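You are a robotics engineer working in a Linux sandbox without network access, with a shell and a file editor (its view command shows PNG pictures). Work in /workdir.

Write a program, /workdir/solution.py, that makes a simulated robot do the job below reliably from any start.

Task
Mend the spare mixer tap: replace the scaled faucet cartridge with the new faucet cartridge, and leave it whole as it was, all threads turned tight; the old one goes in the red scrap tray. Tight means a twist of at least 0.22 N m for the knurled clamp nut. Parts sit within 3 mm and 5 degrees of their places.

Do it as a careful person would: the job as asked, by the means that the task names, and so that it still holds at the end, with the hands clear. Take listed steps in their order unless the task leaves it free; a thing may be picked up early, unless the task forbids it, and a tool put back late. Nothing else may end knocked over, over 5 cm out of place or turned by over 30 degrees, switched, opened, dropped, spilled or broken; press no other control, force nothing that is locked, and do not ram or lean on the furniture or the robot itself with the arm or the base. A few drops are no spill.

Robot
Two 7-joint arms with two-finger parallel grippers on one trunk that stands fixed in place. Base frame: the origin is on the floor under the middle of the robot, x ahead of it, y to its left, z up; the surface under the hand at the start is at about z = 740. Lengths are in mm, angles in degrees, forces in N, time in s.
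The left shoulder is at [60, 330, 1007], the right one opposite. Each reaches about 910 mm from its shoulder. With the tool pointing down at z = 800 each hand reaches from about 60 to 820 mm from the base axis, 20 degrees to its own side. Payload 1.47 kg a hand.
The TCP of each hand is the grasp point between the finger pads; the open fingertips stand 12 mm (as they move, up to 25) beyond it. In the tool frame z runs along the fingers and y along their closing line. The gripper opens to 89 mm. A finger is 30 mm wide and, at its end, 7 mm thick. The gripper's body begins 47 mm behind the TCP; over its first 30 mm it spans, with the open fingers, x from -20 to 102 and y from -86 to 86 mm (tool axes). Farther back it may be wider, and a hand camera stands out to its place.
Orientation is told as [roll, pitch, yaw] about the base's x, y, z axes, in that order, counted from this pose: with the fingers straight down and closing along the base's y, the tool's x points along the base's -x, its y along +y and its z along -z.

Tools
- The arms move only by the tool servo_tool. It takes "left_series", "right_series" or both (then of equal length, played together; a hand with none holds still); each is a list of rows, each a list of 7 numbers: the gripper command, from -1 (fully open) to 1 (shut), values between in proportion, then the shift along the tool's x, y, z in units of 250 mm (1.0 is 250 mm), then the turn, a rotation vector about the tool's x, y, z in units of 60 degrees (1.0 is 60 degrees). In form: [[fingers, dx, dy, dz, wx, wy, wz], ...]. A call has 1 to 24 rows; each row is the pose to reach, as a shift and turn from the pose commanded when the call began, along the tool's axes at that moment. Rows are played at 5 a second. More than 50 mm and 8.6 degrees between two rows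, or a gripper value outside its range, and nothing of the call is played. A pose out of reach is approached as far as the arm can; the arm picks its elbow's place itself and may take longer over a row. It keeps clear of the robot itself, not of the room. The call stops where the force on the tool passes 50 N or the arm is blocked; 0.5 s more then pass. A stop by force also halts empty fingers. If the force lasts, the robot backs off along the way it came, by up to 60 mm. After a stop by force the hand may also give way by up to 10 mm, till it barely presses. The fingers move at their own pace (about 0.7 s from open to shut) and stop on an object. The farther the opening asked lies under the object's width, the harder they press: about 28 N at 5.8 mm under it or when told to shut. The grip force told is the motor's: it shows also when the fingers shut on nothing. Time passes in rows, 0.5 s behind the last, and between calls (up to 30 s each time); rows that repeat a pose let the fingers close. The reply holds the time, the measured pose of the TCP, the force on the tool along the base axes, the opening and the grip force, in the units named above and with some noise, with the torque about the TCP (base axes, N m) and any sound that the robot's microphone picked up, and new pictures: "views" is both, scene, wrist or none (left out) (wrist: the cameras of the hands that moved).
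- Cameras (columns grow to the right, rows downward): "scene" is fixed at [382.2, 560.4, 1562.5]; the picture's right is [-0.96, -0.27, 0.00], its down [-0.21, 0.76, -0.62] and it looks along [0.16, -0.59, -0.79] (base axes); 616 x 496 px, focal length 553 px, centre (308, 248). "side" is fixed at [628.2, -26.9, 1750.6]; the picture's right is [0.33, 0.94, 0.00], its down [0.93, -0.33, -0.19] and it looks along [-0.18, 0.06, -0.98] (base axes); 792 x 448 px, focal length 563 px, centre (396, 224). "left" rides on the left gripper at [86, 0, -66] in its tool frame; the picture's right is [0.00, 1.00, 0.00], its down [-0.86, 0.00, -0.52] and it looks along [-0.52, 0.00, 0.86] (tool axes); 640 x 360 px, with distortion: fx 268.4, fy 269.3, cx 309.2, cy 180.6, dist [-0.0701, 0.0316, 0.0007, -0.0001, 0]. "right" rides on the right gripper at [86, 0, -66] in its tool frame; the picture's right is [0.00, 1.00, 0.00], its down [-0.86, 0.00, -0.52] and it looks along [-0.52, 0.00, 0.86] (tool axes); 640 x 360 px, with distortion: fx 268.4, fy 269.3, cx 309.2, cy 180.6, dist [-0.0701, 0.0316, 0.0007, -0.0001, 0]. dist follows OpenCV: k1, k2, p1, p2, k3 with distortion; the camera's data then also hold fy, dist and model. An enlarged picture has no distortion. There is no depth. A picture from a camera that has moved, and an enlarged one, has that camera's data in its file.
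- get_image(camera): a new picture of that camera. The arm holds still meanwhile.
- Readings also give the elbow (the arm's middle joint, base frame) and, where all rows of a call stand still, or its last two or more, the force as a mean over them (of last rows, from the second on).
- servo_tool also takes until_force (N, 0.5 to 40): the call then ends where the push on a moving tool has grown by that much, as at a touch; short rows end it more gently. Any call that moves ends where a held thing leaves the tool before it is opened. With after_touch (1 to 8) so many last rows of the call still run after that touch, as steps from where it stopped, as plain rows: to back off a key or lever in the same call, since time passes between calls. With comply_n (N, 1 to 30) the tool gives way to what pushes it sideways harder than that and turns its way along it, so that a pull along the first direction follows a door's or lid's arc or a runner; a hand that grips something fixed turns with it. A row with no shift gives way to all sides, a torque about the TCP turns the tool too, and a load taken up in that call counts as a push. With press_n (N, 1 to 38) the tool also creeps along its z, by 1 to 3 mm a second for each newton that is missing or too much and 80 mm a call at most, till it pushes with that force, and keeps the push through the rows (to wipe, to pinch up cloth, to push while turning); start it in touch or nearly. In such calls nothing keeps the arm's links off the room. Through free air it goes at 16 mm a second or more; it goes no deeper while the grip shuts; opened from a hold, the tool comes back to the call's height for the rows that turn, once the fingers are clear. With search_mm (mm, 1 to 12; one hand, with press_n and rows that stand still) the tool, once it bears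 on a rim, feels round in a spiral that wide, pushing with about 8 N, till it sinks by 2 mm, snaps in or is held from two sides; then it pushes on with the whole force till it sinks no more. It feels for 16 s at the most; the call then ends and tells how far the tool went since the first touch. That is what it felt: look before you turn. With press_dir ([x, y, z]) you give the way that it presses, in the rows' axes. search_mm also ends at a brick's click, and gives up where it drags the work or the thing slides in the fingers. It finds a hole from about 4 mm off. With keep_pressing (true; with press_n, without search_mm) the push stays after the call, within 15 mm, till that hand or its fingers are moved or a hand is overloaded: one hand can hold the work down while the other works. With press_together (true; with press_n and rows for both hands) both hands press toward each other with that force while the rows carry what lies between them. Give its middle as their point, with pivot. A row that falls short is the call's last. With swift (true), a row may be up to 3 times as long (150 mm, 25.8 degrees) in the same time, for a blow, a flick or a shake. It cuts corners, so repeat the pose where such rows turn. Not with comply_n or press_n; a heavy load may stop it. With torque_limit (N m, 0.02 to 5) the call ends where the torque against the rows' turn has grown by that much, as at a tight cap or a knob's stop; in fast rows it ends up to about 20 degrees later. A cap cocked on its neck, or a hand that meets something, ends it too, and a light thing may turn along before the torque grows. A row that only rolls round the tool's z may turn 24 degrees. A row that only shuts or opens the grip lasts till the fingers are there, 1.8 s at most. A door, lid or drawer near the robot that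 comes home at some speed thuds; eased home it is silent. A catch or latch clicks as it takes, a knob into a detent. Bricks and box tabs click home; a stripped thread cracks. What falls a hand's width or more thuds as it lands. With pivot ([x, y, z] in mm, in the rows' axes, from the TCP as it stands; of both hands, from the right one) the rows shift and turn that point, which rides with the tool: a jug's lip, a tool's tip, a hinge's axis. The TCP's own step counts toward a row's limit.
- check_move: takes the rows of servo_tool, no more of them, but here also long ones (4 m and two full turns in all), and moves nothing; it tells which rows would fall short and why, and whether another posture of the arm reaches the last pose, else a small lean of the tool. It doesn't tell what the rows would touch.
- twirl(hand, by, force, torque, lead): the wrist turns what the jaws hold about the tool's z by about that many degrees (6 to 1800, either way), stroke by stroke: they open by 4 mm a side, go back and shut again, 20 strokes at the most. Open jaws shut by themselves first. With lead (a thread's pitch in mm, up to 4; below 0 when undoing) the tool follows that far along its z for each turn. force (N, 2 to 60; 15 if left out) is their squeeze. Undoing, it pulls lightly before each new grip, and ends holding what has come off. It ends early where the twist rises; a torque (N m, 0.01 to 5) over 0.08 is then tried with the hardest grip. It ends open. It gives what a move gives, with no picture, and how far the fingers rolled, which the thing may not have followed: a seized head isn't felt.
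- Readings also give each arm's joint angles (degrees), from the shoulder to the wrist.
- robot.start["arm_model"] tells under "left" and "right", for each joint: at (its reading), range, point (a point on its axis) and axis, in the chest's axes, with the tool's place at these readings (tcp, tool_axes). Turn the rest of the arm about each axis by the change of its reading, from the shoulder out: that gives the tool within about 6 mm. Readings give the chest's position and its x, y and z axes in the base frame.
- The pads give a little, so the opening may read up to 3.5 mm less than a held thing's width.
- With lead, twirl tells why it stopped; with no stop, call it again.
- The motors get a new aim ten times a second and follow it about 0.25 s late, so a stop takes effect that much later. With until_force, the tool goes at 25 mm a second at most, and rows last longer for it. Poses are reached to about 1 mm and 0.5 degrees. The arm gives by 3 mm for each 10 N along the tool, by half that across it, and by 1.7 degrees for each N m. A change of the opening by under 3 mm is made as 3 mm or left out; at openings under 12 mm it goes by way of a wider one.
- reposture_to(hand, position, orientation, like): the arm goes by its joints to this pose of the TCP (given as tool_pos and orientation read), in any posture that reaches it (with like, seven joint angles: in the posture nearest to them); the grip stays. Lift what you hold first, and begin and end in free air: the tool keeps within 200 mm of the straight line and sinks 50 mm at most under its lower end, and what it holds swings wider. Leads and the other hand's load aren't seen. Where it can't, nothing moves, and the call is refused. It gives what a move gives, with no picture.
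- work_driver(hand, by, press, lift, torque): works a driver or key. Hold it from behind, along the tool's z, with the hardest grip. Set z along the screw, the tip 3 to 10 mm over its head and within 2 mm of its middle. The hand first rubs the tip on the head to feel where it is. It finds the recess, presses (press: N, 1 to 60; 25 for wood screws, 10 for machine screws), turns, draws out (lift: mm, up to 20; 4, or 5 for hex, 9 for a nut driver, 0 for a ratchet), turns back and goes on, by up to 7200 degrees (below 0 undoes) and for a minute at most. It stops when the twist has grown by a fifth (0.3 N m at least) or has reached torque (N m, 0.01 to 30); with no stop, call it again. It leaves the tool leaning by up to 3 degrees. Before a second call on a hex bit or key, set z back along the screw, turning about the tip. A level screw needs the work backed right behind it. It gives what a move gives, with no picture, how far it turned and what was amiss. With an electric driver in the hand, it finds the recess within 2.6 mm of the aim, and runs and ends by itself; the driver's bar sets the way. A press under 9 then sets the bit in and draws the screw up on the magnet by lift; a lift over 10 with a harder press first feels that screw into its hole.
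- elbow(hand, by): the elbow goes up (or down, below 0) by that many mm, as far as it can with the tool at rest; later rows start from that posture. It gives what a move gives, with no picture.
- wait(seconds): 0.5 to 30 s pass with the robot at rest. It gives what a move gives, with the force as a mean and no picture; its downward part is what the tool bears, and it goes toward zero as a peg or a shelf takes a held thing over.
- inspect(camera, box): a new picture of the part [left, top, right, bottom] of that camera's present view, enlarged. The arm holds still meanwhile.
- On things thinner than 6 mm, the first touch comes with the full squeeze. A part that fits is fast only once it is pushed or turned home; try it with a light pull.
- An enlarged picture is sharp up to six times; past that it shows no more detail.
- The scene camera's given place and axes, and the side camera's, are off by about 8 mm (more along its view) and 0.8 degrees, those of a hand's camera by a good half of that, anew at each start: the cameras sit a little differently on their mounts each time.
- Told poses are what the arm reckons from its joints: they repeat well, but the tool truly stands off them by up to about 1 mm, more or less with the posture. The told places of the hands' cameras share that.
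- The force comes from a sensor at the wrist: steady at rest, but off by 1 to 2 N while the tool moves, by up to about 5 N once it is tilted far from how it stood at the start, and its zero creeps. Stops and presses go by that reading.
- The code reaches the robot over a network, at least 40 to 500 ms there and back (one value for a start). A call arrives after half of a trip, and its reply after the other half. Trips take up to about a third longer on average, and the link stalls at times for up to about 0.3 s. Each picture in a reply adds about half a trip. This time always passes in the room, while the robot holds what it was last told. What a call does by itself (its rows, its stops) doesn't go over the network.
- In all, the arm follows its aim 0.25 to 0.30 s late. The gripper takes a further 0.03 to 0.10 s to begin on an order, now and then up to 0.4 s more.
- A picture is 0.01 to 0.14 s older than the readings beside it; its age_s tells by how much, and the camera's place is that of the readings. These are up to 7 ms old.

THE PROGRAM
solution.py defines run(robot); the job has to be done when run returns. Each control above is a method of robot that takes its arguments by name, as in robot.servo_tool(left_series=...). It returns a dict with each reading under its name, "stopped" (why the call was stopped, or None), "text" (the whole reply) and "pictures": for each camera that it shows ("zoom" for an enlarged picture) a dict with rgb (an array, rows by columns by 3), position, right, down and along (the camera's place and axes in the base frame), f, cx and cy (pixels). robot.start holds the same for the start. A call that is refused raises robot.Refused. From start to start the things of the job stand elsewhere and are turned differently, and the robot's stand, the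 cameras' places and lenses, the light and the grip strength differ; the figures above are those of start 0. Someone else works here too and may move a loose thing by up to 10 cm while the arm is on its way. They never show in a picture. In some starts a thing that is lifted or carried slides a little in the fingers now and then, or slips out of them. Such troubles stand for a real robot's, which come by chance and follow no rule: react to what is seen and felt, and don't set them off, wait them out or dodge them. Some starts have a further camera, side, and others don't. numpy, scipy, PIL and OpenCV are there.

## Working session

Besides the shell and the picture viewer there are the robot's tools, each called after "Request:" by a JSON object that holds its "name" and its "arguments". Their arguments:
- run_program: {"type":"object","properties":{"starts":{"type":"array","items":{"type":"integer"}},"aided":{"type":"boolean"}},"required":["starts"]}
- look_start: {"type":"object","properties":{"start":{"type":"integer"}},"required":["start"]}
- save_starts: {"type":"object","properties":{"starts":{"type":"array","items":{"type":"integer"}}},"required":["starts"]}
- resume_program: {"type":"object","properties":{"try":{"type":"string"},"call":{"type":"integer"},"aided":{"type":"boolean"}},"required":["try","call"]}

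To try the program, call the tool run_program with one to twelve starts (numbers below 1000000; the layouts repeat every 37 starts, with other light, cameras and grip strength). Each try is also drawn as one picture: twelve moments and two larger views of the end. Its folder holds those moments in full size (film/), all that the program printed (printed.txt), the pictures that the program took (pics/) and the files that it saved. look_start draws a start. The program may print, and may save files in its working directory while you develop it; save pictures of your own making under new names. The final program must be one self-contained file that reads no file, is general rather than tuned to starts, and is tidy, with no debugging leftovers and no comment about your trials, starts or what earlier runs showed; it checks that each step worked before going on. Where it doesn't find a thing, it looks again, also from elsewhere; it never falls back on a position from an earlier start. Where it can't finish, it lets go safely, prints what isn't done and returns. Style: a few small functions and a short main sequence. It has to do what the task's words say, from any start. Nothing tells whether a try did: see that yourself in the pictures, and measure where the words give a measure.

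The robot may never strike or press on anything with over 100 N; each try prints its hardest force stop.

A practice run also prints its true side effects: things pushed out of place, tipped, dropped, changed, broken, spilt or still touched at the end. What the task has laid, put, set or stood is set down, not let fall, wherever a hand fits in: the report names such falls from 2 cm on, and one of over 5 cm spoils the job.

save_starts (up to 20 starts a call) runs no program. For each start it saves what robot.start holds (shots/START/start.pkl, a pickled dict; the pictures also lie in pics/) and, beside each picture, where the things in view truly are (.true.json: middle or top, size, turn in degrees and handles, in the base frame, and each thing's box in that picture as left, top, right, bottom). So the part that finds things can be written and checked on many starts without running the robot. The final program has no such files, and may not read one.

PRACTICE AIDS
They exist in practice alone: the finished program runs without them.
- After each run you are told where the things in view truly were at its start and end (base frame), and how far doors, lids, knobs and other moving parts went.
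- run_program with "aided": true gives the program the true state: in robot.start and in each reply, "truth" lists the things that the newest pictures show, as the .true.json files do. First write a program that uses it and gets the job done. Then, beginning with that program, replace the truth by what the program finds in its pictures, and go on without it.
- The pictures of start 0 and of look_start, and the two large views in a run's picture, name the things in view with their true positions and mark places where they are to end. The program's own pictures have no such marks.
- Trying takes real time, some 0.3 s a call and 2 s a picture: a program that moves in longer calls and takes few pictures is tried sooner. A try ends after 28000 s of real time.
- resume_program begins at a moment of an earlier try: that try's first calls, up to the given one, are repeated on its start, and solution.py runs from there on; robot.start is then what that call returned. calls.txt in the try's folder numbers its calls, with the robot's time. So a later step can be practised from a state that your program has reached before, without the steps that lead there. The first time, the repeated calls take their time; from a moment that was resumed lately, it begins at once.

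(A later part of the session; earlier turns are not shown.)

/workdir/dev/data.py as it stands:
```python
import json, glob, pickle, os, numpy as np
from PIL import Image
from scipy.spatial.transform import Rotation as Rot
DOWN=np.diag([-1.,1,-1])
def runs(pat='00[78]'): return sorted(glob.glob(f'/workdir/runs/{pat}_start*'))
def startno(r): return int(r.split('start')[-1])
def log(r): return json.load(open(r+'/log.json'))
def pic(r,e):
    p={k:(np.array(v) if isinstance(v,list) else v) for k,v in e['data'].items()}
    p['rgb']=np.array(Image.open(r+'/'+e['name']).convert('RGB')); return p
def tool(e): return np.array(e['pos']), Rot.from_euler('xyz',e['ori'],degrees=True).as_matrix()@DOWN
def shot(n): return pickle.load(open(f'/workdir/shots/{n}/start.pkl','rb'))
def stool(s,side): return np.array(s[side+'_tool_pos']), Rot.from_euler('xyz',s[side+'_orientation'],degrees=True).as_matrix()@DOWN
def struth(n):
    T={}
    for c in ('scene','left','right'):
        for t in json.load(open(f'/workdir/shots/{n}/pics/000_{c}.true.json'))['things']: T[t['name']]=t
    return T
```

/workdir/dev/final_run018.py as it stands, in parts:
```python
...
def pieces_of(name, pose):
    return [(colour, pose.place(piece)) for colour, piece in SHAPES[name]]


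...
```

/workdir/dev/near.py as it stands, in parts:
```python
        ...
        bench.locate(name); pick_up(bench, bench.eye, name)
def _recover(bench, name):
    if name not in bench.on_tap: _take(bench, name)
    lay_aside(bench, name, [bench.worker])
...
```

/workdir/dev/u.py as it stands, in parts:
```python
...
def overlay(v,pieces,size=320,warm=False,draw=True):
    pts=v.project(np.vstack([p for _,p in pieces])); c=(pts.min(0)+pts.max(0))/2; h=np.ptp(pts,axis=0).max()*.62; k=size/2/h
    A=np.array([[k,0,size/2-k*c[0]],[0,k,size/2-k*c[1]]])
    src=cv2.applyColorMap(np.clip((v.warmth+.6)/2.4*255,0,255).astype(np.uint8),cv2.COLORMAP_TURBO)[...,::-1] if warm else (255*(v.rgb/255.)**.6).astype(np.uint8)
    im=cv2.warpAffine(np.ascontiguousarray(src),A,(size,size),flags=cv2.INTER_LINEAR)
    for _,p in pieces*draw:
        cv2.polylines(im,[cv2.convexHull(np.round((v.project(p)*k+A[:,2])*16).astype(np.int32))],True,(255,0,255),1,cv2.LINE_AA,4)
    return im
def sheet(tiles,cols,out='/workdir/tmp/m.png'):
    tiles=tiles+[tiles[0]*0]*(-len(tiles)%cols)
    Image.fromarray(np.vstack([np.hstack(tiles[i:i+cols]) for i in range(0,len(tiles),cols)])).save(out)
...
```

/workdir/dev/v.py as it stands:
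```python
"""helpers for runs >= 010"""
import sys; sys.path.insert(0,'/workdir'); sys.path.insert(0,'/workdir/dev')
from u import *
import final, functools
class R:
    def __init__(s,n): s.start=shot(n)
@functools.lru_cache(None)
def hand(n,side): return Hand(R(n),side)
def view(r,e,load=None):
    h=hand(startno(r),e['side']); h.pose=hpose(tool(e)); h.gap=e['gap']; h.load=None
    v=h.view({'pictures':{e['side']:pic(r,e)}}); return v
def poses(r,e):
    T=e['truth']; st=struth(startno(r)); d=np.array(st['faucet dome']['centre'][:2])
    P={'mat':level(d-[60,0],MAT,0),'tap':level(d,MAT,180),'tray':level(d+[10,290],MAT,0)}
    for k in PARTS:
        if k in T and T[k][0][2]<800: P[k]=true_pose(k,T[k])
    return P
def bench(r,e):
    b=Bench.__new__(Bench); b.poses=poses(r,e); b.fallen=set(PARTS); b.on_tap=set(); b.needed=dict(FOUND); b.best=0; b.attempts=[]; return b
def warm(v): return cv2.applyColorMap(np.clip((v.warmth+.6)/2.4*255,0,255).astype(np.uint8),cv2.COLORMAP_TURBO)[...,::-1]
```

```bash
cd /workdir; for n in 12 13 17; do echo "#### $n"; python dev/ev.py 018_start$n 60; done | sed 's/_recover //' | cut -c1-420
```

```text
#### 12
207 T:dome(-107,-319,16)y-53t0 s4(-106,-321,0)y-142u1.0s0.65 T:nut(35,-319,8)y-4t0 s6(35,-322,0)y-137u1.0s0.68 s7(35,-322,0)y-137u1.0s0.67 GT(35,-322,25)y133l-0 v8(34,-321,0)y-137u1.0 F(34,-320,25) v9(33,-319,0)y-137u1.0 T:nut(-2,-140,8)y-19t180
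   == DROPPED nut
248 s10(0,-141,16)y0u-1.0s0.73 s11(0,-142,16)y0u-1.0s0.71 GF(-2,-134,28)y-75l-20 v12(-2,-140,16)y0u-1.0 F(-4,-132,28) v13(-3,-140,16)y0u-1.0 T:nut(13,-319,8)y-172t180 s14(15,-321,16)y-90u-1.0s0.66
   == RECOVERED nut
278 s15(-106,-321,0)y-142u1.0s0.64 GT(-106,-321,24)y128l-0 v16(-106,-321,0)y-142u1.0 F(-106,-321,25) v17(-107,-319,0)y-142u1.0 T:dome(-36,-176,16)y-16t180
   == DROPPED dome
326 s18(-31,-179,33)y0u-1.0s0.56 s19(-33,-178,33)y0u-1.0s0.72 GT(-33,-178,34)y-135l-0 v20(-33,-173,33)y0u-1.0 F(-33,-173,34) v21(-29,-172,33)y0u-1.0 T:dome(-110,-313,16)y-113t180 s22(-109,-317,33)y0u-1.0s0.72
   == RECOVERED dome
355 s23(-38,-241,6)y142u0.9s0.85 GT(-45,-236,31)y142l20 v24(-38,-241,6)y142u0.9 F(-45,-236,30) v25(-39,-241,6)y142u0.9 T:lever(-63,-53,62)y-7t135
   == DROPPED lever
406 x x x x s30(-60,-86,47)y-104u-1.0s0.67 s31(-62,-87,47)y-108u-1.0s0.62 T:lever(-59,-53,61)y-11t136 P(-85,-59,68)! T:lever(-48,-54,59)y-2t134 P(-80,-69,69)! P(-84,-62,69)
   == lever: it had to be pushed clear
471 x x x x x x x x x x x
   == lever: cannot see the lever
485 
   == lever: it is not on the tap
520 s44(-44,33,26)y-172u0.9s0.39 s45(-61,-85,6)y-16u0.9s0.32 s46(-43,-91,38)y56u0.0s0.40 P(-14,-65,64) T:lever(-54,-60,63)y-13t131 P(-36,-78,69)! T:lever(-51,-54,59)y-23t140 P(-29,-74,69)
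   == lever: it had to be pushed clear
543 s47(-62,-91,26)y60u0.9s0.48 GF(-66,-98,56)y-120l20 v48(-69,-88,26)y56u0.9 F(-74,-94,56)
   == lever: it is not where it was
577 s50(-59,-90,47)y-122u-1.0s0.45 T:lever(-50,-54,58)y-18t140 P(-58,-89,81)! T:lever(-50,-54,58)y-16t140 P(-57,-89,81)
   == lever: it had to be pushed clear
577 
   == FAILED lever 6 tries have failed
623 s51(14,-321,16)y-90u-1.0s0.66 GT(14,-321,25)y133l-0 v52(14,-320,16)y-90u-1.0 F(13,-320,25) v53(12,-320,16)y-90u-1.0 T:nut(14,-320,8)y-171t180 T:new(103,-186,17)y92t98 T:nut(28,-172,8)y-148t180 T:lever(-51,-54,59)y-17t139 T:new(100,-188,18)y75t90
   == DROPPED nut
666 s54(30,-174,16)y0u-1.0s0.42 s55(30,-174,16)y0u-1.0s0.49 GF(22,-172,28)y-15l-20 v56(26,-172,16)y0u-1.0 F(19,-170,28) v57(28,-173,16)y0u-1.0 T:nut(15,-300,8)y1t179 s58(16,-304,16)y180u-1.0s0.66
   == RECOVERED nut
703 s59(-109,-317,33)y0u-1.0s0.71 GT(-109,-317,34)y128l-0 v60(-109,-316,33)y0u-1.0 F(-109,-316,35) v61(-109,-316,33)y0u-1.0 T:dome(-117,56,27)y-59t127
   == DROPPED dome
731 s62(-123,51,27)y52u0.0s0.48 P(-65,66,54) T:dome(-123,55,27)y-61t117 P(-89,67,58)! T:dome(-118,54,27)y-55t127 P(-81,67,58)
   == dome: it had to be pushed clear
x s64(-142,54,27)y-4u0.0s0.53 x s66(-137,43,27)y36u0.0s0.50 x x
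#### 13
195 T:dome(-150,-324,16)y-43t0 s4(-151,-328,0)y-133u1.0s0.74 T:nut(-152,-165,8)y16t0 s6(-150,-168,0)y-115u1.0s0.64 s7(-150,-167,0)y-115u1.0s0.65 GT(-150,-167,25)y155l-0 v8(-152,-166,0)y-115u1.0 F(-152,-166,26) v9(-153,-166,0)y-115u1.0 T:nut(-92,-146,8)y35t180
   == DROPPED nut
242 s10(-91,-148,16)y0u-1.0s0.72 s11(-90,-149,16)y0u-1.0s0.67 GT(-90,-149,25)y-135l-0 v12(-91,-146,16)y0u-1.0 F(-90,-145,24) v13(-92,-147,16)y0u-1.0 T:nut(-131,175,8)y-3t180 s14(-129,174,16)y0u-1.0s0.72
   == RECOVERED nut
272 s15(-150,-328,0)y-133u1.0s0.74 GT(-150,-328,24)y137l-0 v16(-150,-328,0)y-133u1.0 F(-150,-328,24) v17(-151,-326,0)y-133u1.0 T:dome(-162,127,16)y121t180
   == DROPPED dome
308 s18(-158,126,33)y0u-1.0s0.71 s19(-159,125,33)y0u-1.0s0.61 GF(-159,125,34)y90l-0 v20(-162,124,33)y0u-1.0 F(-163,124,34) v21(-163,126,33)y0u-1.0 T:dome(-131,-165,16)y-175t180 s22(-129,-168,33)y0u-1.0s0.72
   == RECOVERED dome
334 s23(-42,-288,6)y144u0.9s0.82 GT(-49,-283,31)y144l20 v24(-41,-288,6)y144u0.9 F(-49,-284,30) v25(-42,-287,6)y144u0.9 T:lever(-147,51,12)y-173t177
   == DROPPED lever
372 s26(-147,82,27)y96u-1.0s0.70 s27(-147,83,27)y95u-1.0s0.77 GF(-156,82,45)y-175l20 v28(-145,83,27)y94u-1.0 F(-154,82,45) v29(-143,83,27)y93u-1.0 T:lever(-75,-303,12)y144t177 s30(-52,-280,27)y52u-1.0s0.71
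   == RECOVERED lever
409 s31(-128,175,16)y0u-1.0s0.73 GT(-128,175,25)y-173l-0 v32(-130,175,16)y0u-1.0 F(-129,175,25) v33(-131,174,16)y0u-1.0 T:nut(-132,174,8)y-2t180 T:new(26,-197,20)y-159t85 T:nut(-20,-152,25)y90t56 T:new(84,-173,19)y23t90 T:nut(-6,-141,8)y77t0
   == DROPPED nut
423 s34(-19,-131,23)y-40u0.0s0.43 s35(-2,-145,0)y-48u1.0s0.41 GF(-2,-145,25)y-78l-0
   == nut: it is not where it was
471 x x x x x x x x x x x
   == nut: cannot see the nut
488 
   == nut: it is not on the tap
529 s49(-19,-126,23)y-35u0.0s0.39 s50(-2,-145,0)y-52u1.0s0.42 GF(-2,-145,25)y-67l-0 v51(-8,-139,0)y-52u1.0 F(-8,-139,24) v52(-8,-140,0)y-52u1.0 T:nut(-154,-262,8)y-72t0 s53(-153,-266,0)y159u1.0s0.71
   == RECOVERED nut
564 s54(-129,-168,33)y0u-1.0s0.72 GT(-129,-168,34)y155l0 v55(-128,-169,33)y0u-1.0 F(-128,-169,34) v56(-130,-168,33)y0u-1.0 T:dome(-127,95,28)y69t92
   == DROPPED dome
577 s57(-113,89,27)y158u0.0s0.55 GF(-125,94,44)y158l20 v58(-118,90,27)y158u0.0 F(-131,95,43)
   == dome: it is not where it was
609 s60(-114,90,27)y158u0.0s0.52 T:dome(-127,97,27)y69t90 P(-134,53,34) T:dome(-110,163,27)y51t90 P(-117,121,34) P(-118,113,34)
   == dome: it had to be pushed clear
648 s61(-119,173,27)y-40u0.0s0.50 s62(-122,173,27)y-32u0.0s0.52 GT(-117,170,40)y148l0 v63(-121,173,27)y-44u0.0 F(-117,168,40) T:dome(-93,-184,27)y65t90 s64(-109,-180,27)y-24u0.0s0.54
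   == RECOVERED dome
675 s65(-54,-279,27)y52u-1.0s0.70 GT(-54,-279,42)y142l0 v66(-53,-281,27)y50u-1.0 F(-53,-281,41) v67(-53,-282,27)y50u-1.0 T:lever(39,-116,90)y-130t176 T:new(116,-164,8)y-177t103 T:lever(49,-141,9)y118t19
   == DROPPED lever
730 x x x x x x x x x x x
   == lever: cannot see the lever
744 
   == lever: it is not on the tap
s80(91,-91,18)y-153u0.0s0.36 s81(18,-163,6)y31u0.9s0.47 s82(20,-162,6)y29u0.9s0.43 GF(20,-162,32)y29l0
#### 17
75 F(61,-153,78) v6(60,-152,0)y112u1.0 T:new(-94,37,41)y-39t90
   == DROPPED new
106 s7(-73,66,38)y-128u0.0s0.65 T:new(-93,36,40)y-40t92 P(-87,59,81)! T:new(-93,36,40)y-40t90 P(-87,60,81) T:new(-194,102,19)y-28t90
   == new: it had to be pushed clear
159 x s9(-178,133,18)y-118u0.0s0.70 s10(-178,134,18)y-118u0.0s0.74 GT(-185,120,33)y62l-0 v11(-177,132,18)y-119u0.0 F(-186,118,34) v12(-177,132,18)y-121u0.0 T:new(-93,-314,18)y65t90 s13(-124,-299,18)y-24u0.0s0.70
   == RECOVERED new
187 s14(-36,-220,6)y167u0.9s0.87 GT(-45,-218,31)y167l20 v15(-38,-221,6)y167u0.9 F(-46,-219,31) v16(-35,-221,6)y167u0.9 T:lever(-34,-140,12)y-94t177
   == DROPPED lever
230 s17(-67,-136,27)y176u-1.0s0.76 s18(-67,-138,27)y178u-1.0s0.79 GT(-66,-138,42)y-92l0 v19(-69,-135,27)y175u-1.0 F(-68,-135,42) v20(-69,-134,27)y175u-1.0 T:lever(-12,-235,12)y165t177 s21(-2,-201,27)y74u-1.0s0.75
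   == RECOVERED lever
261 s22(-124,-298,18)y-25u0.0s0.70 GT(-110,-305,33)y155l-0 v23(-124,-299,18)y-25u0.0 F(-110,-306,34) v24(-125,-299,18)y-25u0.0 T:new(-16,-136,17)y143t90
   == DROPPED new
279 s25(2,-104,18)y-125u0.0s0.86 s26(3,-104,18)y-125u0.0s0.80 GF(-6,-117,33)y-125l-0 v27(2,-105,18)y-125u0.0 F(-7,-118,43)!
   == new: the fingers met something
313 s28(3,-104,18)y-125u0.0s0.80 P(33,-96,51) T:new(-63,-156,17)y136t90 P(-27,-131,51) T:new(-64,-157,17)y136t90 P(-20,-127,50)
   == new: it had to be pushed clear
362 s29(-39,-129,18)y-134u0.0s0.79 s30(-40,-129,18)y-134u0.0s0.83 GF(-57,-147,37)y-134l20 v31(-40,-129,18)y-134u0.0 F(-57,-146,36) T:new(-129,-313,17)y66t90 s32(-96,-325,18)y156u0.0s0.82
   == RECOVERED new
394 s33(-1,-201,27)y75u-1.0s0.75 GT(-1,-202,42)y165l-0 v34(2,-203,27)y71u-1.0 F(2,-203,41) v35(0,-204,27)y73u-1.0 T:lever(-8,-113,26)y-126t160
   == DROPPED lever
410 s36(-28,-102,27)y153u-1.0s0.54 GF(-32,-110,45)y-117l20
   == lever: it is not where it was
447 s38(-28,-101,27)y153u-1.0s0.60 P(46,-176,30) T:lever(-25,-105,27)y-114t159 P(9,-139,32)! P(16,-145,30)
   == lever: it had to be pushed clear
467 s39(-49,-99,27)y168u-1.0s0.62 GF(-49,-99,42)y-102l-0
   == lever: it is not where it was
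500 s41(-46,-99,27)y168u-1.0s0.54 P(47,-152,31) T:lever(-41,-107,15)y-178t90 P(-14,-120,31) T:lever(-41,-108,15)y154t88 P(-8,-120,31)
   == lever: it had to be pushed clear
568 x x x x x x x x x x x
   == lever: cannot see the lever
581 
   == lever: it is not on the tap
581 
   == FAILED lever 6 tries have failed
619 s54(-96,-326,18)y156u0.0s0.82 GT(-110,-319,33)y-24l-0 v55(-98,-327,18)y156u0.0 F(-112,-320,33) v56(-98,-327,18)y155u0.0 T:new(-80,-44,40)y-68t90
   == DROPPED new
652 s57(-46,-32,38)y-161u0.0s0.52 s58(-46,-33,38)y-161u0.0s0.46 T:new(-81,-42,40)y-69t90 P(-63,-47,80)! P(-63,-47,80) T:new(-74,-64,41)y-82t90
   == new: it had to be pushed clear
686 s59(-39,-59,38)y-173u0.0s0.50 P(-14,-70,67) T:new(-124,-59,27)y-89t128 P(-85,-69,67) P(-77,-69,67)
   == new: it had to be pushed clear
720 s60(-88,-62,18)y174u0.0s0.68 s61(-90,-60,18)y176u0.0s0.62 T:lever(-41,-108,15)y152t88 P(-69,-81,51) T:new(-166,-23,18)y-94t90 T:lever(-41,-108,15)y154t88 P(-130,-46,51) P(-122,-50,51)
   == new: it had to be pushed clear
755 s62(-131,-25,18)y176u0.0s0.69 s63(-132,-26,18)y176u0.0s0.73 P(-121,-64,34) T:new(-188,26,17)y90t90 P(-171,-14,34) T:new(-188,27,17)y90t90 P(-165,-20,34)
   == new: it had to be pushed clear
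```

```bash
cd /workdir/dev; cat data.py | head -50; cat > v19.py <<'E'
from v import *
L=[('018_start5',21),('018_start5',55),('018_start6',19),('018_start3',36),('018_start6',40),('018_start1',30),('018_start2',21),('018_start2',77),('018_start12',47),('018_start17',58),('018_start9',25),('018_start9',58)]
T=[]
for r,i in L:
    e=log(r)[i]; v=view(r,e); P=poses(r,e); pcs=pieces_of('tap',P['tap'])[:1]
    a=overlay(v,pcs,300,draw=False)
    w0=v.warmth.copy(); b=overlay(v,pcs,300,warm=True,draw=False)
    v.warmth=(v.redness-0.43*w0)*8+.6; c=overlay(v,pcs,300,warm=True,draw=False)
    T+=[a,b,c]
sheet(T,6)
E
python v19.py
```

```text
import json, glob, pickle, os, numpy as np
from PIL import Image
from scipy.spatial.transform import Rotation as Rot
DOWN=np.diag([-1.,1,-1])
def runs(pat='00[78]'): return sorted(glob.glob(f'/workdir/runs/{pat}_start*'))
def startno(r): return int(r.split('start')[-1])
def log(r): return json.load(open(r+'/log.json'))
def pic(r,e):
    p={k:(np.array(v) if isinstance(v,list) else v) for k,v in e['data'].items()}
    p['rgb']=np.array(Image.open(r+'/'+e['name']).convert('RGB')); return p
def tool(e): return np.array(e['pos']), Rot.from_euler('xyz',e['ori'],degrees=True).as_matrix()@DOWN
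def shot(n): return pickle.load(open(f'/workdir/shots/{n}/start.pkl','rb'))
def stool(s,side): return np.array(s[side+'_tool_pos']), Rot.from_euler('xyz',s[side+'_orientation'],degrees=True).as_matrix()@DOWN
def struth(n):
    T={}
    for c in ('scene','left','right'):
        for t in json.load(open(f'/workdir/shots/{n}/pics/000_{c}.true.json'))['things']: T[t['name']]=t
    return TTraceback (most recent call last):
  File "/workdir/dev/v19.py", line 5, in <module>
    e=log(r)[i]; v=view(r,e); P=poses(r,e); pcs=pieces_of('tap',P['tap'])[:1]
      ~~~^^^
  File "/workdir/dev/data.py", line 7, in log
    def log(r): return json.load(open(r+'/log.json'))
                                 ~~~~^^^^^^^^^^^^^^^
FileNotFoundError: [Errno 2] No such file or directory: '018_start5/log.json'
```

View /workdir/tmp/m.png

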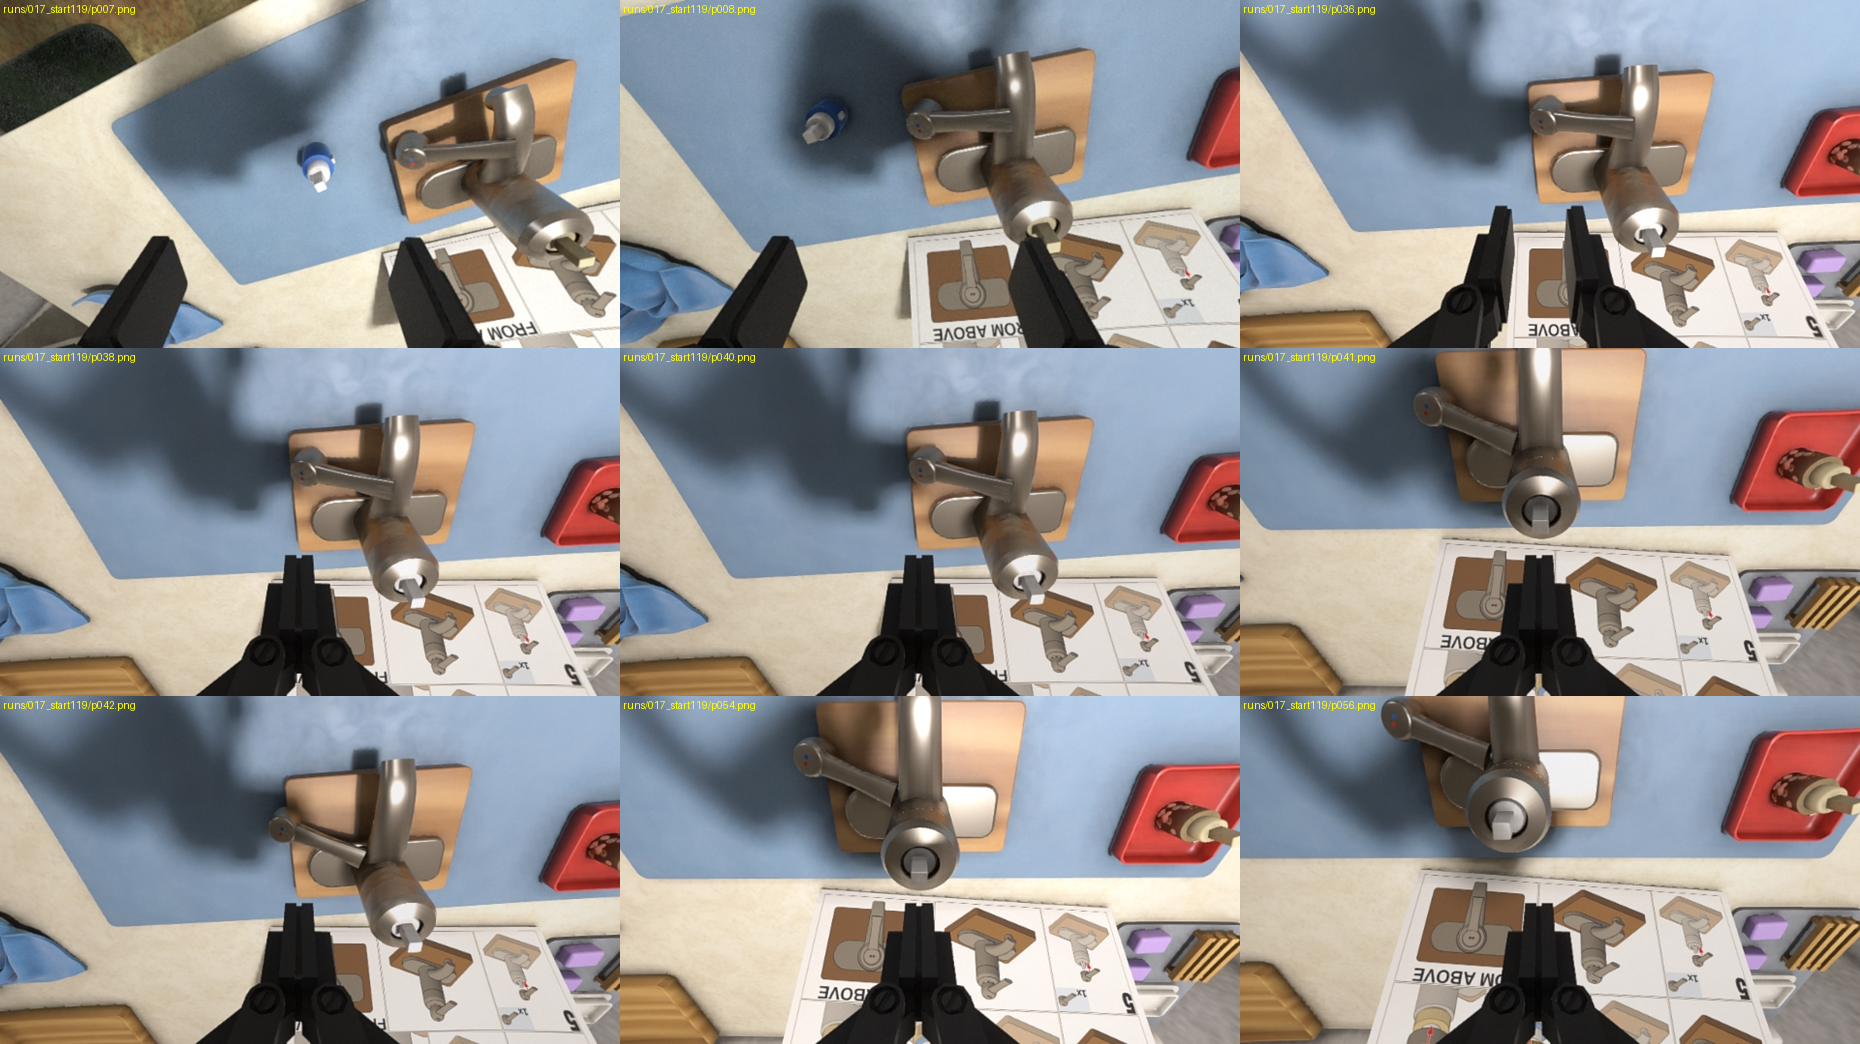

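```bash
cd /workdir && cp final.py solution.py && wc -l final.py && sed -n 1,420p final.py
```

```text
1119 final.py
"""Mend the spare mixer tap: strip it, scrap the old cartridge, fit the new one and build the tap up again.

Things are found by fitting their coloured outlines to the hand cameras' pictures. The last millimetres are felt.
Lengths are in mm, angles in degrees, forces in N.
"""
import contextlib
import itertools
from collections import namedtuple

import cv2
import numpy as np
from numpy.linalg import norm
from scipy.spatial.transform import Rotation

MAT = 748.0         # height of the work mat
CLEAR = 970.0       # at this height the hand and its load pass over the tap
REACH = 688.0       # from the shoulder, at that height
TIGHT = 0.40        # N m for the clamp nut, well over the 0.22 asked
STROKE = 300.0      # one turn of the wrist
PLAY = 26.0         # the jaws open this much wider than a part
PITCH = 1.5         # of the nut's thread
TRIES = 15          # for each step
UP = np.array([0.0, 0.0, 1.0])


class Miss(Exception):
    """A try has failed, and another may work."""


class Stuck(Exception):
    """The job cannot go on."""


# ---------------------------------------------------------------------------------------------- geometry

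def wrap(angle):
    return (angle + 180) % 360 - 180


def turn(yaw, pitch=0.0, roll=0.0):
    return Rotation.from_euler('ZYX', [yaw, pitch, roll], degrees=True).as_matrix()


class Pose(namedtuple('Pose', 'at axes')):
    """A frame. A thing's z runs up its axis and its x along the spout, the handle or the key lug.
    A hand's z runs up its fingers and its x toward its camera."""

    @property
    def yaw(self):
        return np.degrees(np.arctan2(self.axes[1, 0] - self.axes[0, 1], self.axes[0, 0] + self.axes[1, 1]))

    @property
    def lean(self):
        """What is left of its turn after the yaw, as a level rotation vector."""
        return Rotation.from_matrix(self.axes @ turn(-self.yaw)).as_rotvec(degrees=True)

    @property
    def upright(self):
        """The cosine of its tilt: 1 the right way up, 0 on its side, -1 upside down."""
        return self.axes[2, 2]

    def place(self, points):
        return np.asarray(points) @ self.axes.T + self.at

    def local(self, points):
        return (np.asarray(points) - self.at) @ self.axes

    def then(self, other):
        return Pose(self.place(other.at), self.axes @ other.axes)

    def seen_from(self, other):
        return Pose(other.local(self.at), other.axes.T @ self.axes)

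    def moved(self, way, yaw=0.0):
        return Pose(self.at + way, turn(yaw) @ self.axes)


def level(xy, z, yaw):
    return Pose(np.array([xy[0], xy[1], z], float), turn(yaw))


def axes_of(x, z):
    y = np.cross(z, x) / norm(np.cross(z, x))
    return np.column_stack([np.cross(y, z), y, z])


def apart(a, b):
    return norm(np.subtract(a[:2], b[:2]))


def box(x, y, z):
    return np.array(list(itertools.product(x, y, z)), float)


def rings(*circles):
    """Points of circles round the z axis, each given as (radius, height)."""
    angles = np.radians(np.arange(0, 360, 15))
    return np.array([(r * np.cos(a), r * np.sin(a), z) for r, z in circles for a in angles])


def slab(x, y, z, radius):
    """A box with rounded upright edges."""
    corners = box((x[0] + radius, x[1] - radius), (y[0] + radius, y[1] - radius), z)
    return (corners[:, None] + rings((radius, 0))[::2]).reshape(-1, 3)


def bar(*sections):
    """A bar along x through sections, each given as (x, half width, bottom, top)."""
    return np.vstack([box([x], (-w, w), (low, high)) for x, w, low, high in sections])


def cartridge(body, top):
    return [(body, rings((17.5, 0), (17.5, 36))), (top, rings((11.5, 36), (11.5, 50))), (top, box((-5, 5), (-5, 5), (50, 72)))]


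def fingertip(gap):
    """How far the fingertips stand beyond the TCP."""
    return np.interp(gap, [0, 22, 35, 47, 55, 70, 89], [24.5, 25.2, 24.8, 23.3, 22.1, 18.7, 12])


def fingers(gap):
    """Points of both fingers in the hand's frame."""
    tip, across = -fingertip(gap), np.linspace(-16, 16, 4)
    layers = ((tip, 8), (tip + 12, 12), (tip + 25, 16), (25, 32), (50, 50))
    finger = np.vstack([box(across, np.linspace(gap / 2, gap / 2 + thick, 3), [z]) for z, thick in layers])
    return [finger, finger * [1, -1, 1]]


def leaning(tips, yaw, lean, gap):
    """The pose of a hand with its fingertips at a place. One that leans is raised, to keep their corners as high."""
    return Pose(tips + abs(lean) / 4 * UP, turn(yaw, lean)).then(level((0, 0), fingertip(gap), 0))


GRIPPER_BODY = np.vstack([box(np.linspace(-20, 102, 9), np.linspace(-86, 86, 12), (47, 62)),
                          box(np.linspace(-40, 115, 11), np.linspace(-86, 86, 12), (77, 110, 145))])

# Each thing as convex pieces with their colours; later pieces cover earlier ones.
SHAPES = {
    'mat': [('mat', slab((-160, 160), (-390, 390), [0], 12))],
    'tap': [('wood', slab((-50, 99), (-94.5, 94.5), (0, 20), 8)), ('plate', slab((-27, 27), (-77, 77), (20, 33), 22)),
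            ('any', rings((29, 26), (29, 118))), ('any', box((0, 122), (-18, 18), (60, 115))),
            ('stack', rings((29, 118), (29, 140), (19, 168))), ('stack', box((0, 88), (-14, 14), (155, 173)))],
    'tray': [('red', slab((-53, 53), (-53, 53), (4, 25), 12))],
    'lever': [('wall', rings((17.5, 0), (15, 19))), ('metal', bar((10, 10, 12, 22), (53, 8.5, 19, 26))),
              ('metal', bar((53, 8.5, 19, 26), (83, 10, 25, 31))), ('metal', rings((15, 20), (12, 26)) - [2, 0, 0])],
    'dome': [('wall', rings((27, 0), (27, 16))), ('metal', rings((27, 17), (24.5, 27), (15, 33))), ('hole', rings((11.5, 33)))],
    'nut': [('brass', rings((23.2, 0), (23.2, 16))), ('hole', rings((10.5, 15.5)))],
    'old': cartridge('khaki', 'khaki'),
    'new': cartridge('blue', 'white'),
}
LUG = box((17, 21), (-2.5, 2.5), (24, 31.5))

# width: between the jaws. grip: the TCP over the part's foot. turns: the ways the jaws can lie.
# foot: how much of it one hand may cover and leave its top to the other. height: its top over its foot.
# tips: the opening at which the fingertips feel that top. seat: its foot over the mat when on the tap.
# proud: how far it stands over its seat until it is pressed or screwed home. perch: how far, when it rests on a rim.
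Part = namedtuple('Part', 'width grip turns foot height tips seat proud perch')
PARTS = {
    'lever': Part(35, 26.5, (0, 180), 10, 26, 0, 142, 1, 10),
    'dome': Part(54, 24.5, range(0, 360, 45), 21, 33, 24, 104, 1, 17),
    'nut': Part(47, 25, range(0, 360, 15), 14.5, 16, 34, 107, 4.5, 14),
    'old': Part(10, 77.5, range(0, 360, 90), 31, 72, 0, 84, 0, 34),
    'new': Part(10, 77.5, range(0, 360, 90), 31, 72, 0, 84, 0, 34),
}
# The ways a thing can lie, as (pitch, roll); the first is the right way up.
RESTS = {'mat': [(0, 0)], 'tap': [(0, 0)], 'tray': [(0, 0)], 'lever': [(20, 0), (183, 0), (0, 90), (0, -90)],
         'dome': [(0, 0), (180, 0), (90, 0)], 'nut': [(0, 0), (180, 0), (90, 0)],
         'old': [(0, 0), (90, 0)], 'new': [(0, 0), (90, 0)]}


def points_of(name):
    return np.vstack([piece for _, piece in SHAPES[name]])


def pieces_of(name, pose):
    return [(colour, pose.place(piece)) for colour, piece in SHAPES[name]]


def middle_of(name):
    points = points_of(name)
    return (points.min(0) + points.max(0)) / 2 * [1, 1, name in PARTS]


def resting(name, xy, floor, axes):
    """The pose of a thing that lies on a level floor with its middle over xy."""
    middle = axes @ middle_of(name)
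    lowest = (points_of(name) @ axes[2]).min() * (name in PARTS)
    return Pose(np.array([xy[0] - middle[0], xy[1] - middle[1], floor - lowest]), axes)


# ------------------------------------------------------------------------------------------------ vision

# Each colour as a band of log(red / blue), counted from the mat's value. Shadows leave this ratio as it is.
BANDS = {'mat': (-0.15, 0.15), 'metal': (0.2, 0.68), 'wood': (0.45, 1.35), 'brass': (1.0, 9), 'blue': (-9, -0.25),
         'white': (0.12, 0.6), 'khaki': (0.25, 1.3), 'hole': (-9, 0.22), 'wall': (0.15, 1.2)}
# The least score at which a thing counts as found.
FOUND = {'mat': 0.4, 'tap': 0.62, 'tray': 0.5, 'lever': 0.52, 'dome': 0.48, 'nut': 0.4, 'old': 0.65, 'new': 0.4}


class View:
    """A picture as maps that tell, from -1 to 1, how well each pixel has each colour."""

    def __init__(self, picture, shift=0.0, tint=(0.0, 0.0)):
        lens = np.array([[picture['f'], 0, picture['cx']], [0, picture['fy'], picture['cy']], [0, 0, 1]])
        self.rgb = cv2.undistort(picture['rgb'], lens, np.array(picture['dist']))
        self.origin, self.focal = np.array(picture['position']) + shift, picture['f']
        self.matrix = lens @ np.array([picture['right'], picture['down'], picture['along']])
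        logs = np.log(cv2.GaussianBlur(self.rgb.astype(np.float32), (0, 0), 0.8) + 6)
        self.warmth = logs[..., 0] - logs[..., 2] - tint[0]
        self.redness = logs[..., 0] - logs[..., 1] - tint[1]
        red, glare = np.clip((self.redness - 0.8) / 0.1, -1, 1), np.clip((logs[..., 0] - 5.44) / 0.06, -1, 1)
        self.maps = {colour: np.clip(np.minimum(self.warmth - low, high - self.warmth) / 0.08, -1, -red)
                     for colour, (low, high) in BANDS.items()}
        self.maps.update({shiny: np.maximum(self.maps[shiny], np.minimum(glare, -red)) for shiny in ('metal', 'brass', 'white')})
        self.maps.update(dict.fromkeys(('any', 'plate', 'stack'), red * np.nan))
        self.maps.update(red=red, wall=np.clip(self.maps['wall'], 0, 0.5), mat=np.maximum(self.maps['mat'], red))
        self.glaring, self.seen = glare > -1, np.ones_like(red)

    def project(self, points):
        rays = (np.asarray(points) - self.origin) @ self.matrix.T
        return rays[..., :2] / np.maximum(rays[..., 2:], 5)

    def scale(self, point):
        """Pixels for each mm at a point."""
        return self.focal / norm(point - self.origin)

    def share(self, points):
        """How many of some points lie within the picture, from 0 to 1."""
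        pixels = self.project(points)
        return ((pixels > 0) & (pixels < self.seen.shape[::-1])).all(1).mean()

    def mask(self, points, margin=0, corner=(0, 0), shape=None):
        mask = np.zeros(shape or self.seen.shape, np.uint8)
        outline = cv2.convexHull(np.round((self.project(points) - corner) * 16).astype(np.int32))
        cv2.fillConvexPoly(mask, outline, 1, shift=4)
        if margin:
            cv2.polylines(mask, [outline], True, 1, 2 * margin, shift=4)
        return mask > 0

    def hide(self, points):
        self.seen[self.mask(points, 2)] = 0

    def match(self, pieces, rim=3.0):
        """How well coloured pieces, and a rim of other colour round them, agree with the picture: from -1 to 1."""
        points = np.vstack([piece for _, piece in pieces])
        pixels, margin = self.project(points), max(2, round(rim * self.scale(points.mean(0))))
        low = np.maximum(pixels.min(0) - margin, 0).astype(int)
        high = np.minimum(pixels.max(0) + margin + 2, self.seen.shape[::-1]).astype(int)
        if (high - low).min() < 4:
            return -1.0
        window = np.s_[low[1]:high[1], low[0]:high[0]]
        agreement = np.full(self.seen[window].shape, np.nan, np.float32)
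        for sign, grown in ((-1, margin), (1, 0)):
            for colour, piece in pieces:
                np.copyto(agreement, sign * self.maps[colour][window], where=self.mask(piece, grown, low, agreement.shape))
        in_picture = min(1, 2 * np.prod(high - low) / np.prod(np.ptp(pixels, axis=0) + 2 * margin))
        return float(np.nansum(agreement * self.seen[window]) / max(1, np.isfinite(agreement).sum()) * in_picture)


def climb(score, steps, start=(0, 0, 0)):
    """Pattern search for the highest score. Gives the place and the score."""
    best, top = np.array(start, float), score(start)
    ways = [sign * way for way in np.diag(steps) if way.any() for sign in (1, -1)]
    for size in 0.5 ** np.arange(6):
        gained = True
        while gained:
            gained = False
            for way in ways:
                value = score(best + size * way)
                if value > top:
                    best, top, gained = best + size * way, value, True
    return best, top


def best_of(fits):
    return max(fits, key=lambda fit: fit[1], default=(None, -1))


def is_round(name, axes):
    return name in ('nut', 'dome', 'new') and abs(axes[2, 2]) > 0.9


def refine(view, name, pose, step=2.0):
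    """Slide and turn a pose till it fits the picture best. Gives the pose and its score."""
    arm = pose.axes @ middle_of(name)

    def tried(change):
        return pose.moved([change[0], change[1], 0] + arm - turn(change[2]) @ arm, change[2])
    steps = [step, step, 0 if is_round(name, pose.axes) else min(8, 4 * step)]
    change, score = climb(lambda change: view.match(pieces_of(name, tried(change))), steps)
    return tried(change), score


def search(view, name, floor, rests, former_yaw=0):
    """Try a thing, in some ways to lie, wherever the picture shows its colour. Gives the best pose and its score."""
    step = {'mat': 80, 'tap': 30, 'tray': 25}.get(name, 12)
    colour = next(colour for colour, _ in SHAPES[name] if colour != 'wall')
    shown, height, places = view.maps[colour] * view.seen > 0, middle_of(name)[2], []
    for xy in box(np.arange(300, 850, step), np.arange(-600, 500, step), [0])[:, :2]:
        if floor(xy):
            middle = np.array([*xy, floor(xy) + height])
            (u, v), r = view.project(middle).astype(int), int(1.4 * step * view.scale(middle)) + 1
            if shown[max(v - r, 0):max(v + r, 0), max(u - r, 0):max(u + r, 0)].sum() > r * r / 2:
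                places.append(xy)
    fits = []
    for rest in rests:
        yaws = [former_yaw] if is_round(name, turn(0, *rest)) else range(0, 360, 20)
        rough = []
        for axes in [turn(yaw, *rest) for yaw in yaws]:
            poses = [resting(name, xy, floor(xy), axes) for xy in places]
            rough += sorted(((view.match(pieces_of(name, pose), step / 3), pose) for pose in poses), key=lambda fit: -fit[0])[:2]
        fits += [refine(view, name, pose, step / 3) for _, pose in sorted(rough, key=lambda fit: -fit[0])[:8]]
    return best_of((pose, score * view.share(pose.place(points_of(name))) ** (name in PARTS)) for pose, score in fits)


def mat_tint(view):
    """The colour of the mat, which is the coolest large surface on the table."""
    pixels = view.project(box(range(330, 820, 10), range(-600, 450, 10), [MAT])).astype(int)
    u, v = pixels[((pixels > 0) & (pixels < view.seen.shape[::-1])).all(1)].T
    mat = abs(view.warmth[v, u] - np.percentile(view.warmth[v, u], 20)) < 0.1
    return np.median(view.warmth[v, u][mat]), np.median(view.redness[v, u][mat])


def camera_shift(view, pose):
    """How far a hand's camera sits from its told place, from where the wide open fingertips show."""
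    light = view.rgb.max(2).astype(np.float32)
    black, bright = np.percentile(light[-len(light) // 5:], 15), np.percentile(light, 60)
    view.maps['dark'] = np.clip(1 - 2.5 * (light - black) / (bright - black), -1, 1)
    tips = [[('any', box((-19, 19), (side * 41, side * 56), (2, 10))),
             ('dark', box((-15, 15), (side * 44.45, side * 51.45), (-12, 2)))] for side in (1, -1)]

    def score(shift):
        return sum(view.match([(colour, pose.place(piece - shift)) for colour, piece in tip], 2.5) for tip in tips)
    starts = sorted(box(*[range(-15, 16, 5)] * 3), key=score)[-8:]
    return best_of(climb(score, [2, 2, 2], start) for start in starts)[0]


# ------------------------------------------------------------------------------------------------ motion

class Hand:
    """An arm with its gripper and its camera. load names the part that it holds, and grasp is its pose on that part."""

    def __init__(self, robot, side):
        self.robot, self.side, self.sign = robot, side, 1 if side == 'left' else -1
        self.shoulder = np.array([60.0, 330.0 * self.sign])
        self.load = self.grasp = self.other = None
        self.opening, self.width, self.heard, self.cramped = 89, 0, '', False
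        self.read(robot.start)
        plain = View(robot.start['pictures'][side])
        self.tint, self.camera = mat_tint(plain), camera_shift(plain, self.pose)
        self.first_view = self.view(robot.start)

    def read(self, reply):
        roll, pitch, yaw = reply[self.side + '_orientation']
        self.pose = Pose(np.array(reply[self.side + '_tool_pos'], float), turn(yaw + 180, -pitch, -roll))
        self.force, self.twist = np.array(reply[self.side + '_force']), reply[self.side + '_moment'][2]
        self.gap, self.joints = reply[self.side + '_finger_gap'], reply[self.side + '_joint angles']
        self.heard += ''.join(line for line in reply.get('text', '').splitlines() if 'heard' in line)

    def view(self, reply=None):
        """A picture from the hand's camera, less what the fingers and their load cover."""
        reply = reply or self.robot.get_image(camera=self.side)
        view = View(reply['pictures'][self.side], self.pose.axes @ self.camera, self.tint)
        for points in fingers(self.gap):
            view.hide(self.pose.place(points))
        if self.load:
            view.hide(self.pose.place(self.grasp.local(points_of(self.load))))
        return view

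    def bearing(self, at):
        return np.degrees(np.arctan2(at[1] - self.shoulder[1], at[0] - self.shoulder[0]))

    def wrist(self, pose):
        return wrap(pose.yaw - self.bearing(pose.at))

    def reaches(self, pose):
        centre = pose.place(247 * UP)
        return abs(self.wrist(pose)) < 170 and np.hypot(apart(centre, self.shoulder) - 76, centre[2] - 1007) < 636

    def can_take(self, name, pose):
        at_ease = 420 < apart(pose.at, self.shoulder) < REACH - 10
        return at_ease and any(self.reaches(pose.then(grasp)) for grasp in grasps(name, pose)[0])

    def over(self, at, yaw=None):
        """The highest pose of use over a place. Unless a yaw is asked, the camera is on the shoulder's side."""
        height = 760 + np.sqrt(max(646 ** 2 - (apart(at, self.shoulder) - 76) ** 2, 0))
        return level(at, min(height, CLEAR), self.bearing(at) - 150 * self.sign if yaw is None else yaw)

    def play(self, rows, **options):
        """Run rows of shifts and turns in the hand's frame. Gives why the call stopped, if it did."""
        rows = np.array(rows, float) / [250, -250, -250, 60, -60, -60]
        series = [[1 - self.opening / 44.5, *row] for row in rows.tolist()]
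        reply = self.robot.servo_tool(**{self.side + '_series': series}, **options)
        self.read(reply)
        stopped = reply['stopped'] or ''
        if self.load and (self.gap < self.width - 4 or 'left the tool' in stopped):
            self.let_go()
            raise Miss('the fingers are empty')
        return '' if 'left the tool' in stopped else stopped

    def jaws(self, opening):
        if opening != self.opening:
            self.opening = opening
            self.play([[0] * 6])

    def open_for(self, width):
        self.width = width
        self.jaws(width + PLAY)

    def shut(self, name):
        """Shut on a part, and give way to it if it pushes from the side."""
        free = self.force
        self.jaws(0)
        if abs(self.gap - self.width) > 4.5:
            self.let_go()
            raise Miss('the grip is not right')
        self.load = name
        for _ in range(2):
            push = (self.force - free) @ self.pose.axes[:, 1]
            if abs(push) > 2:
```

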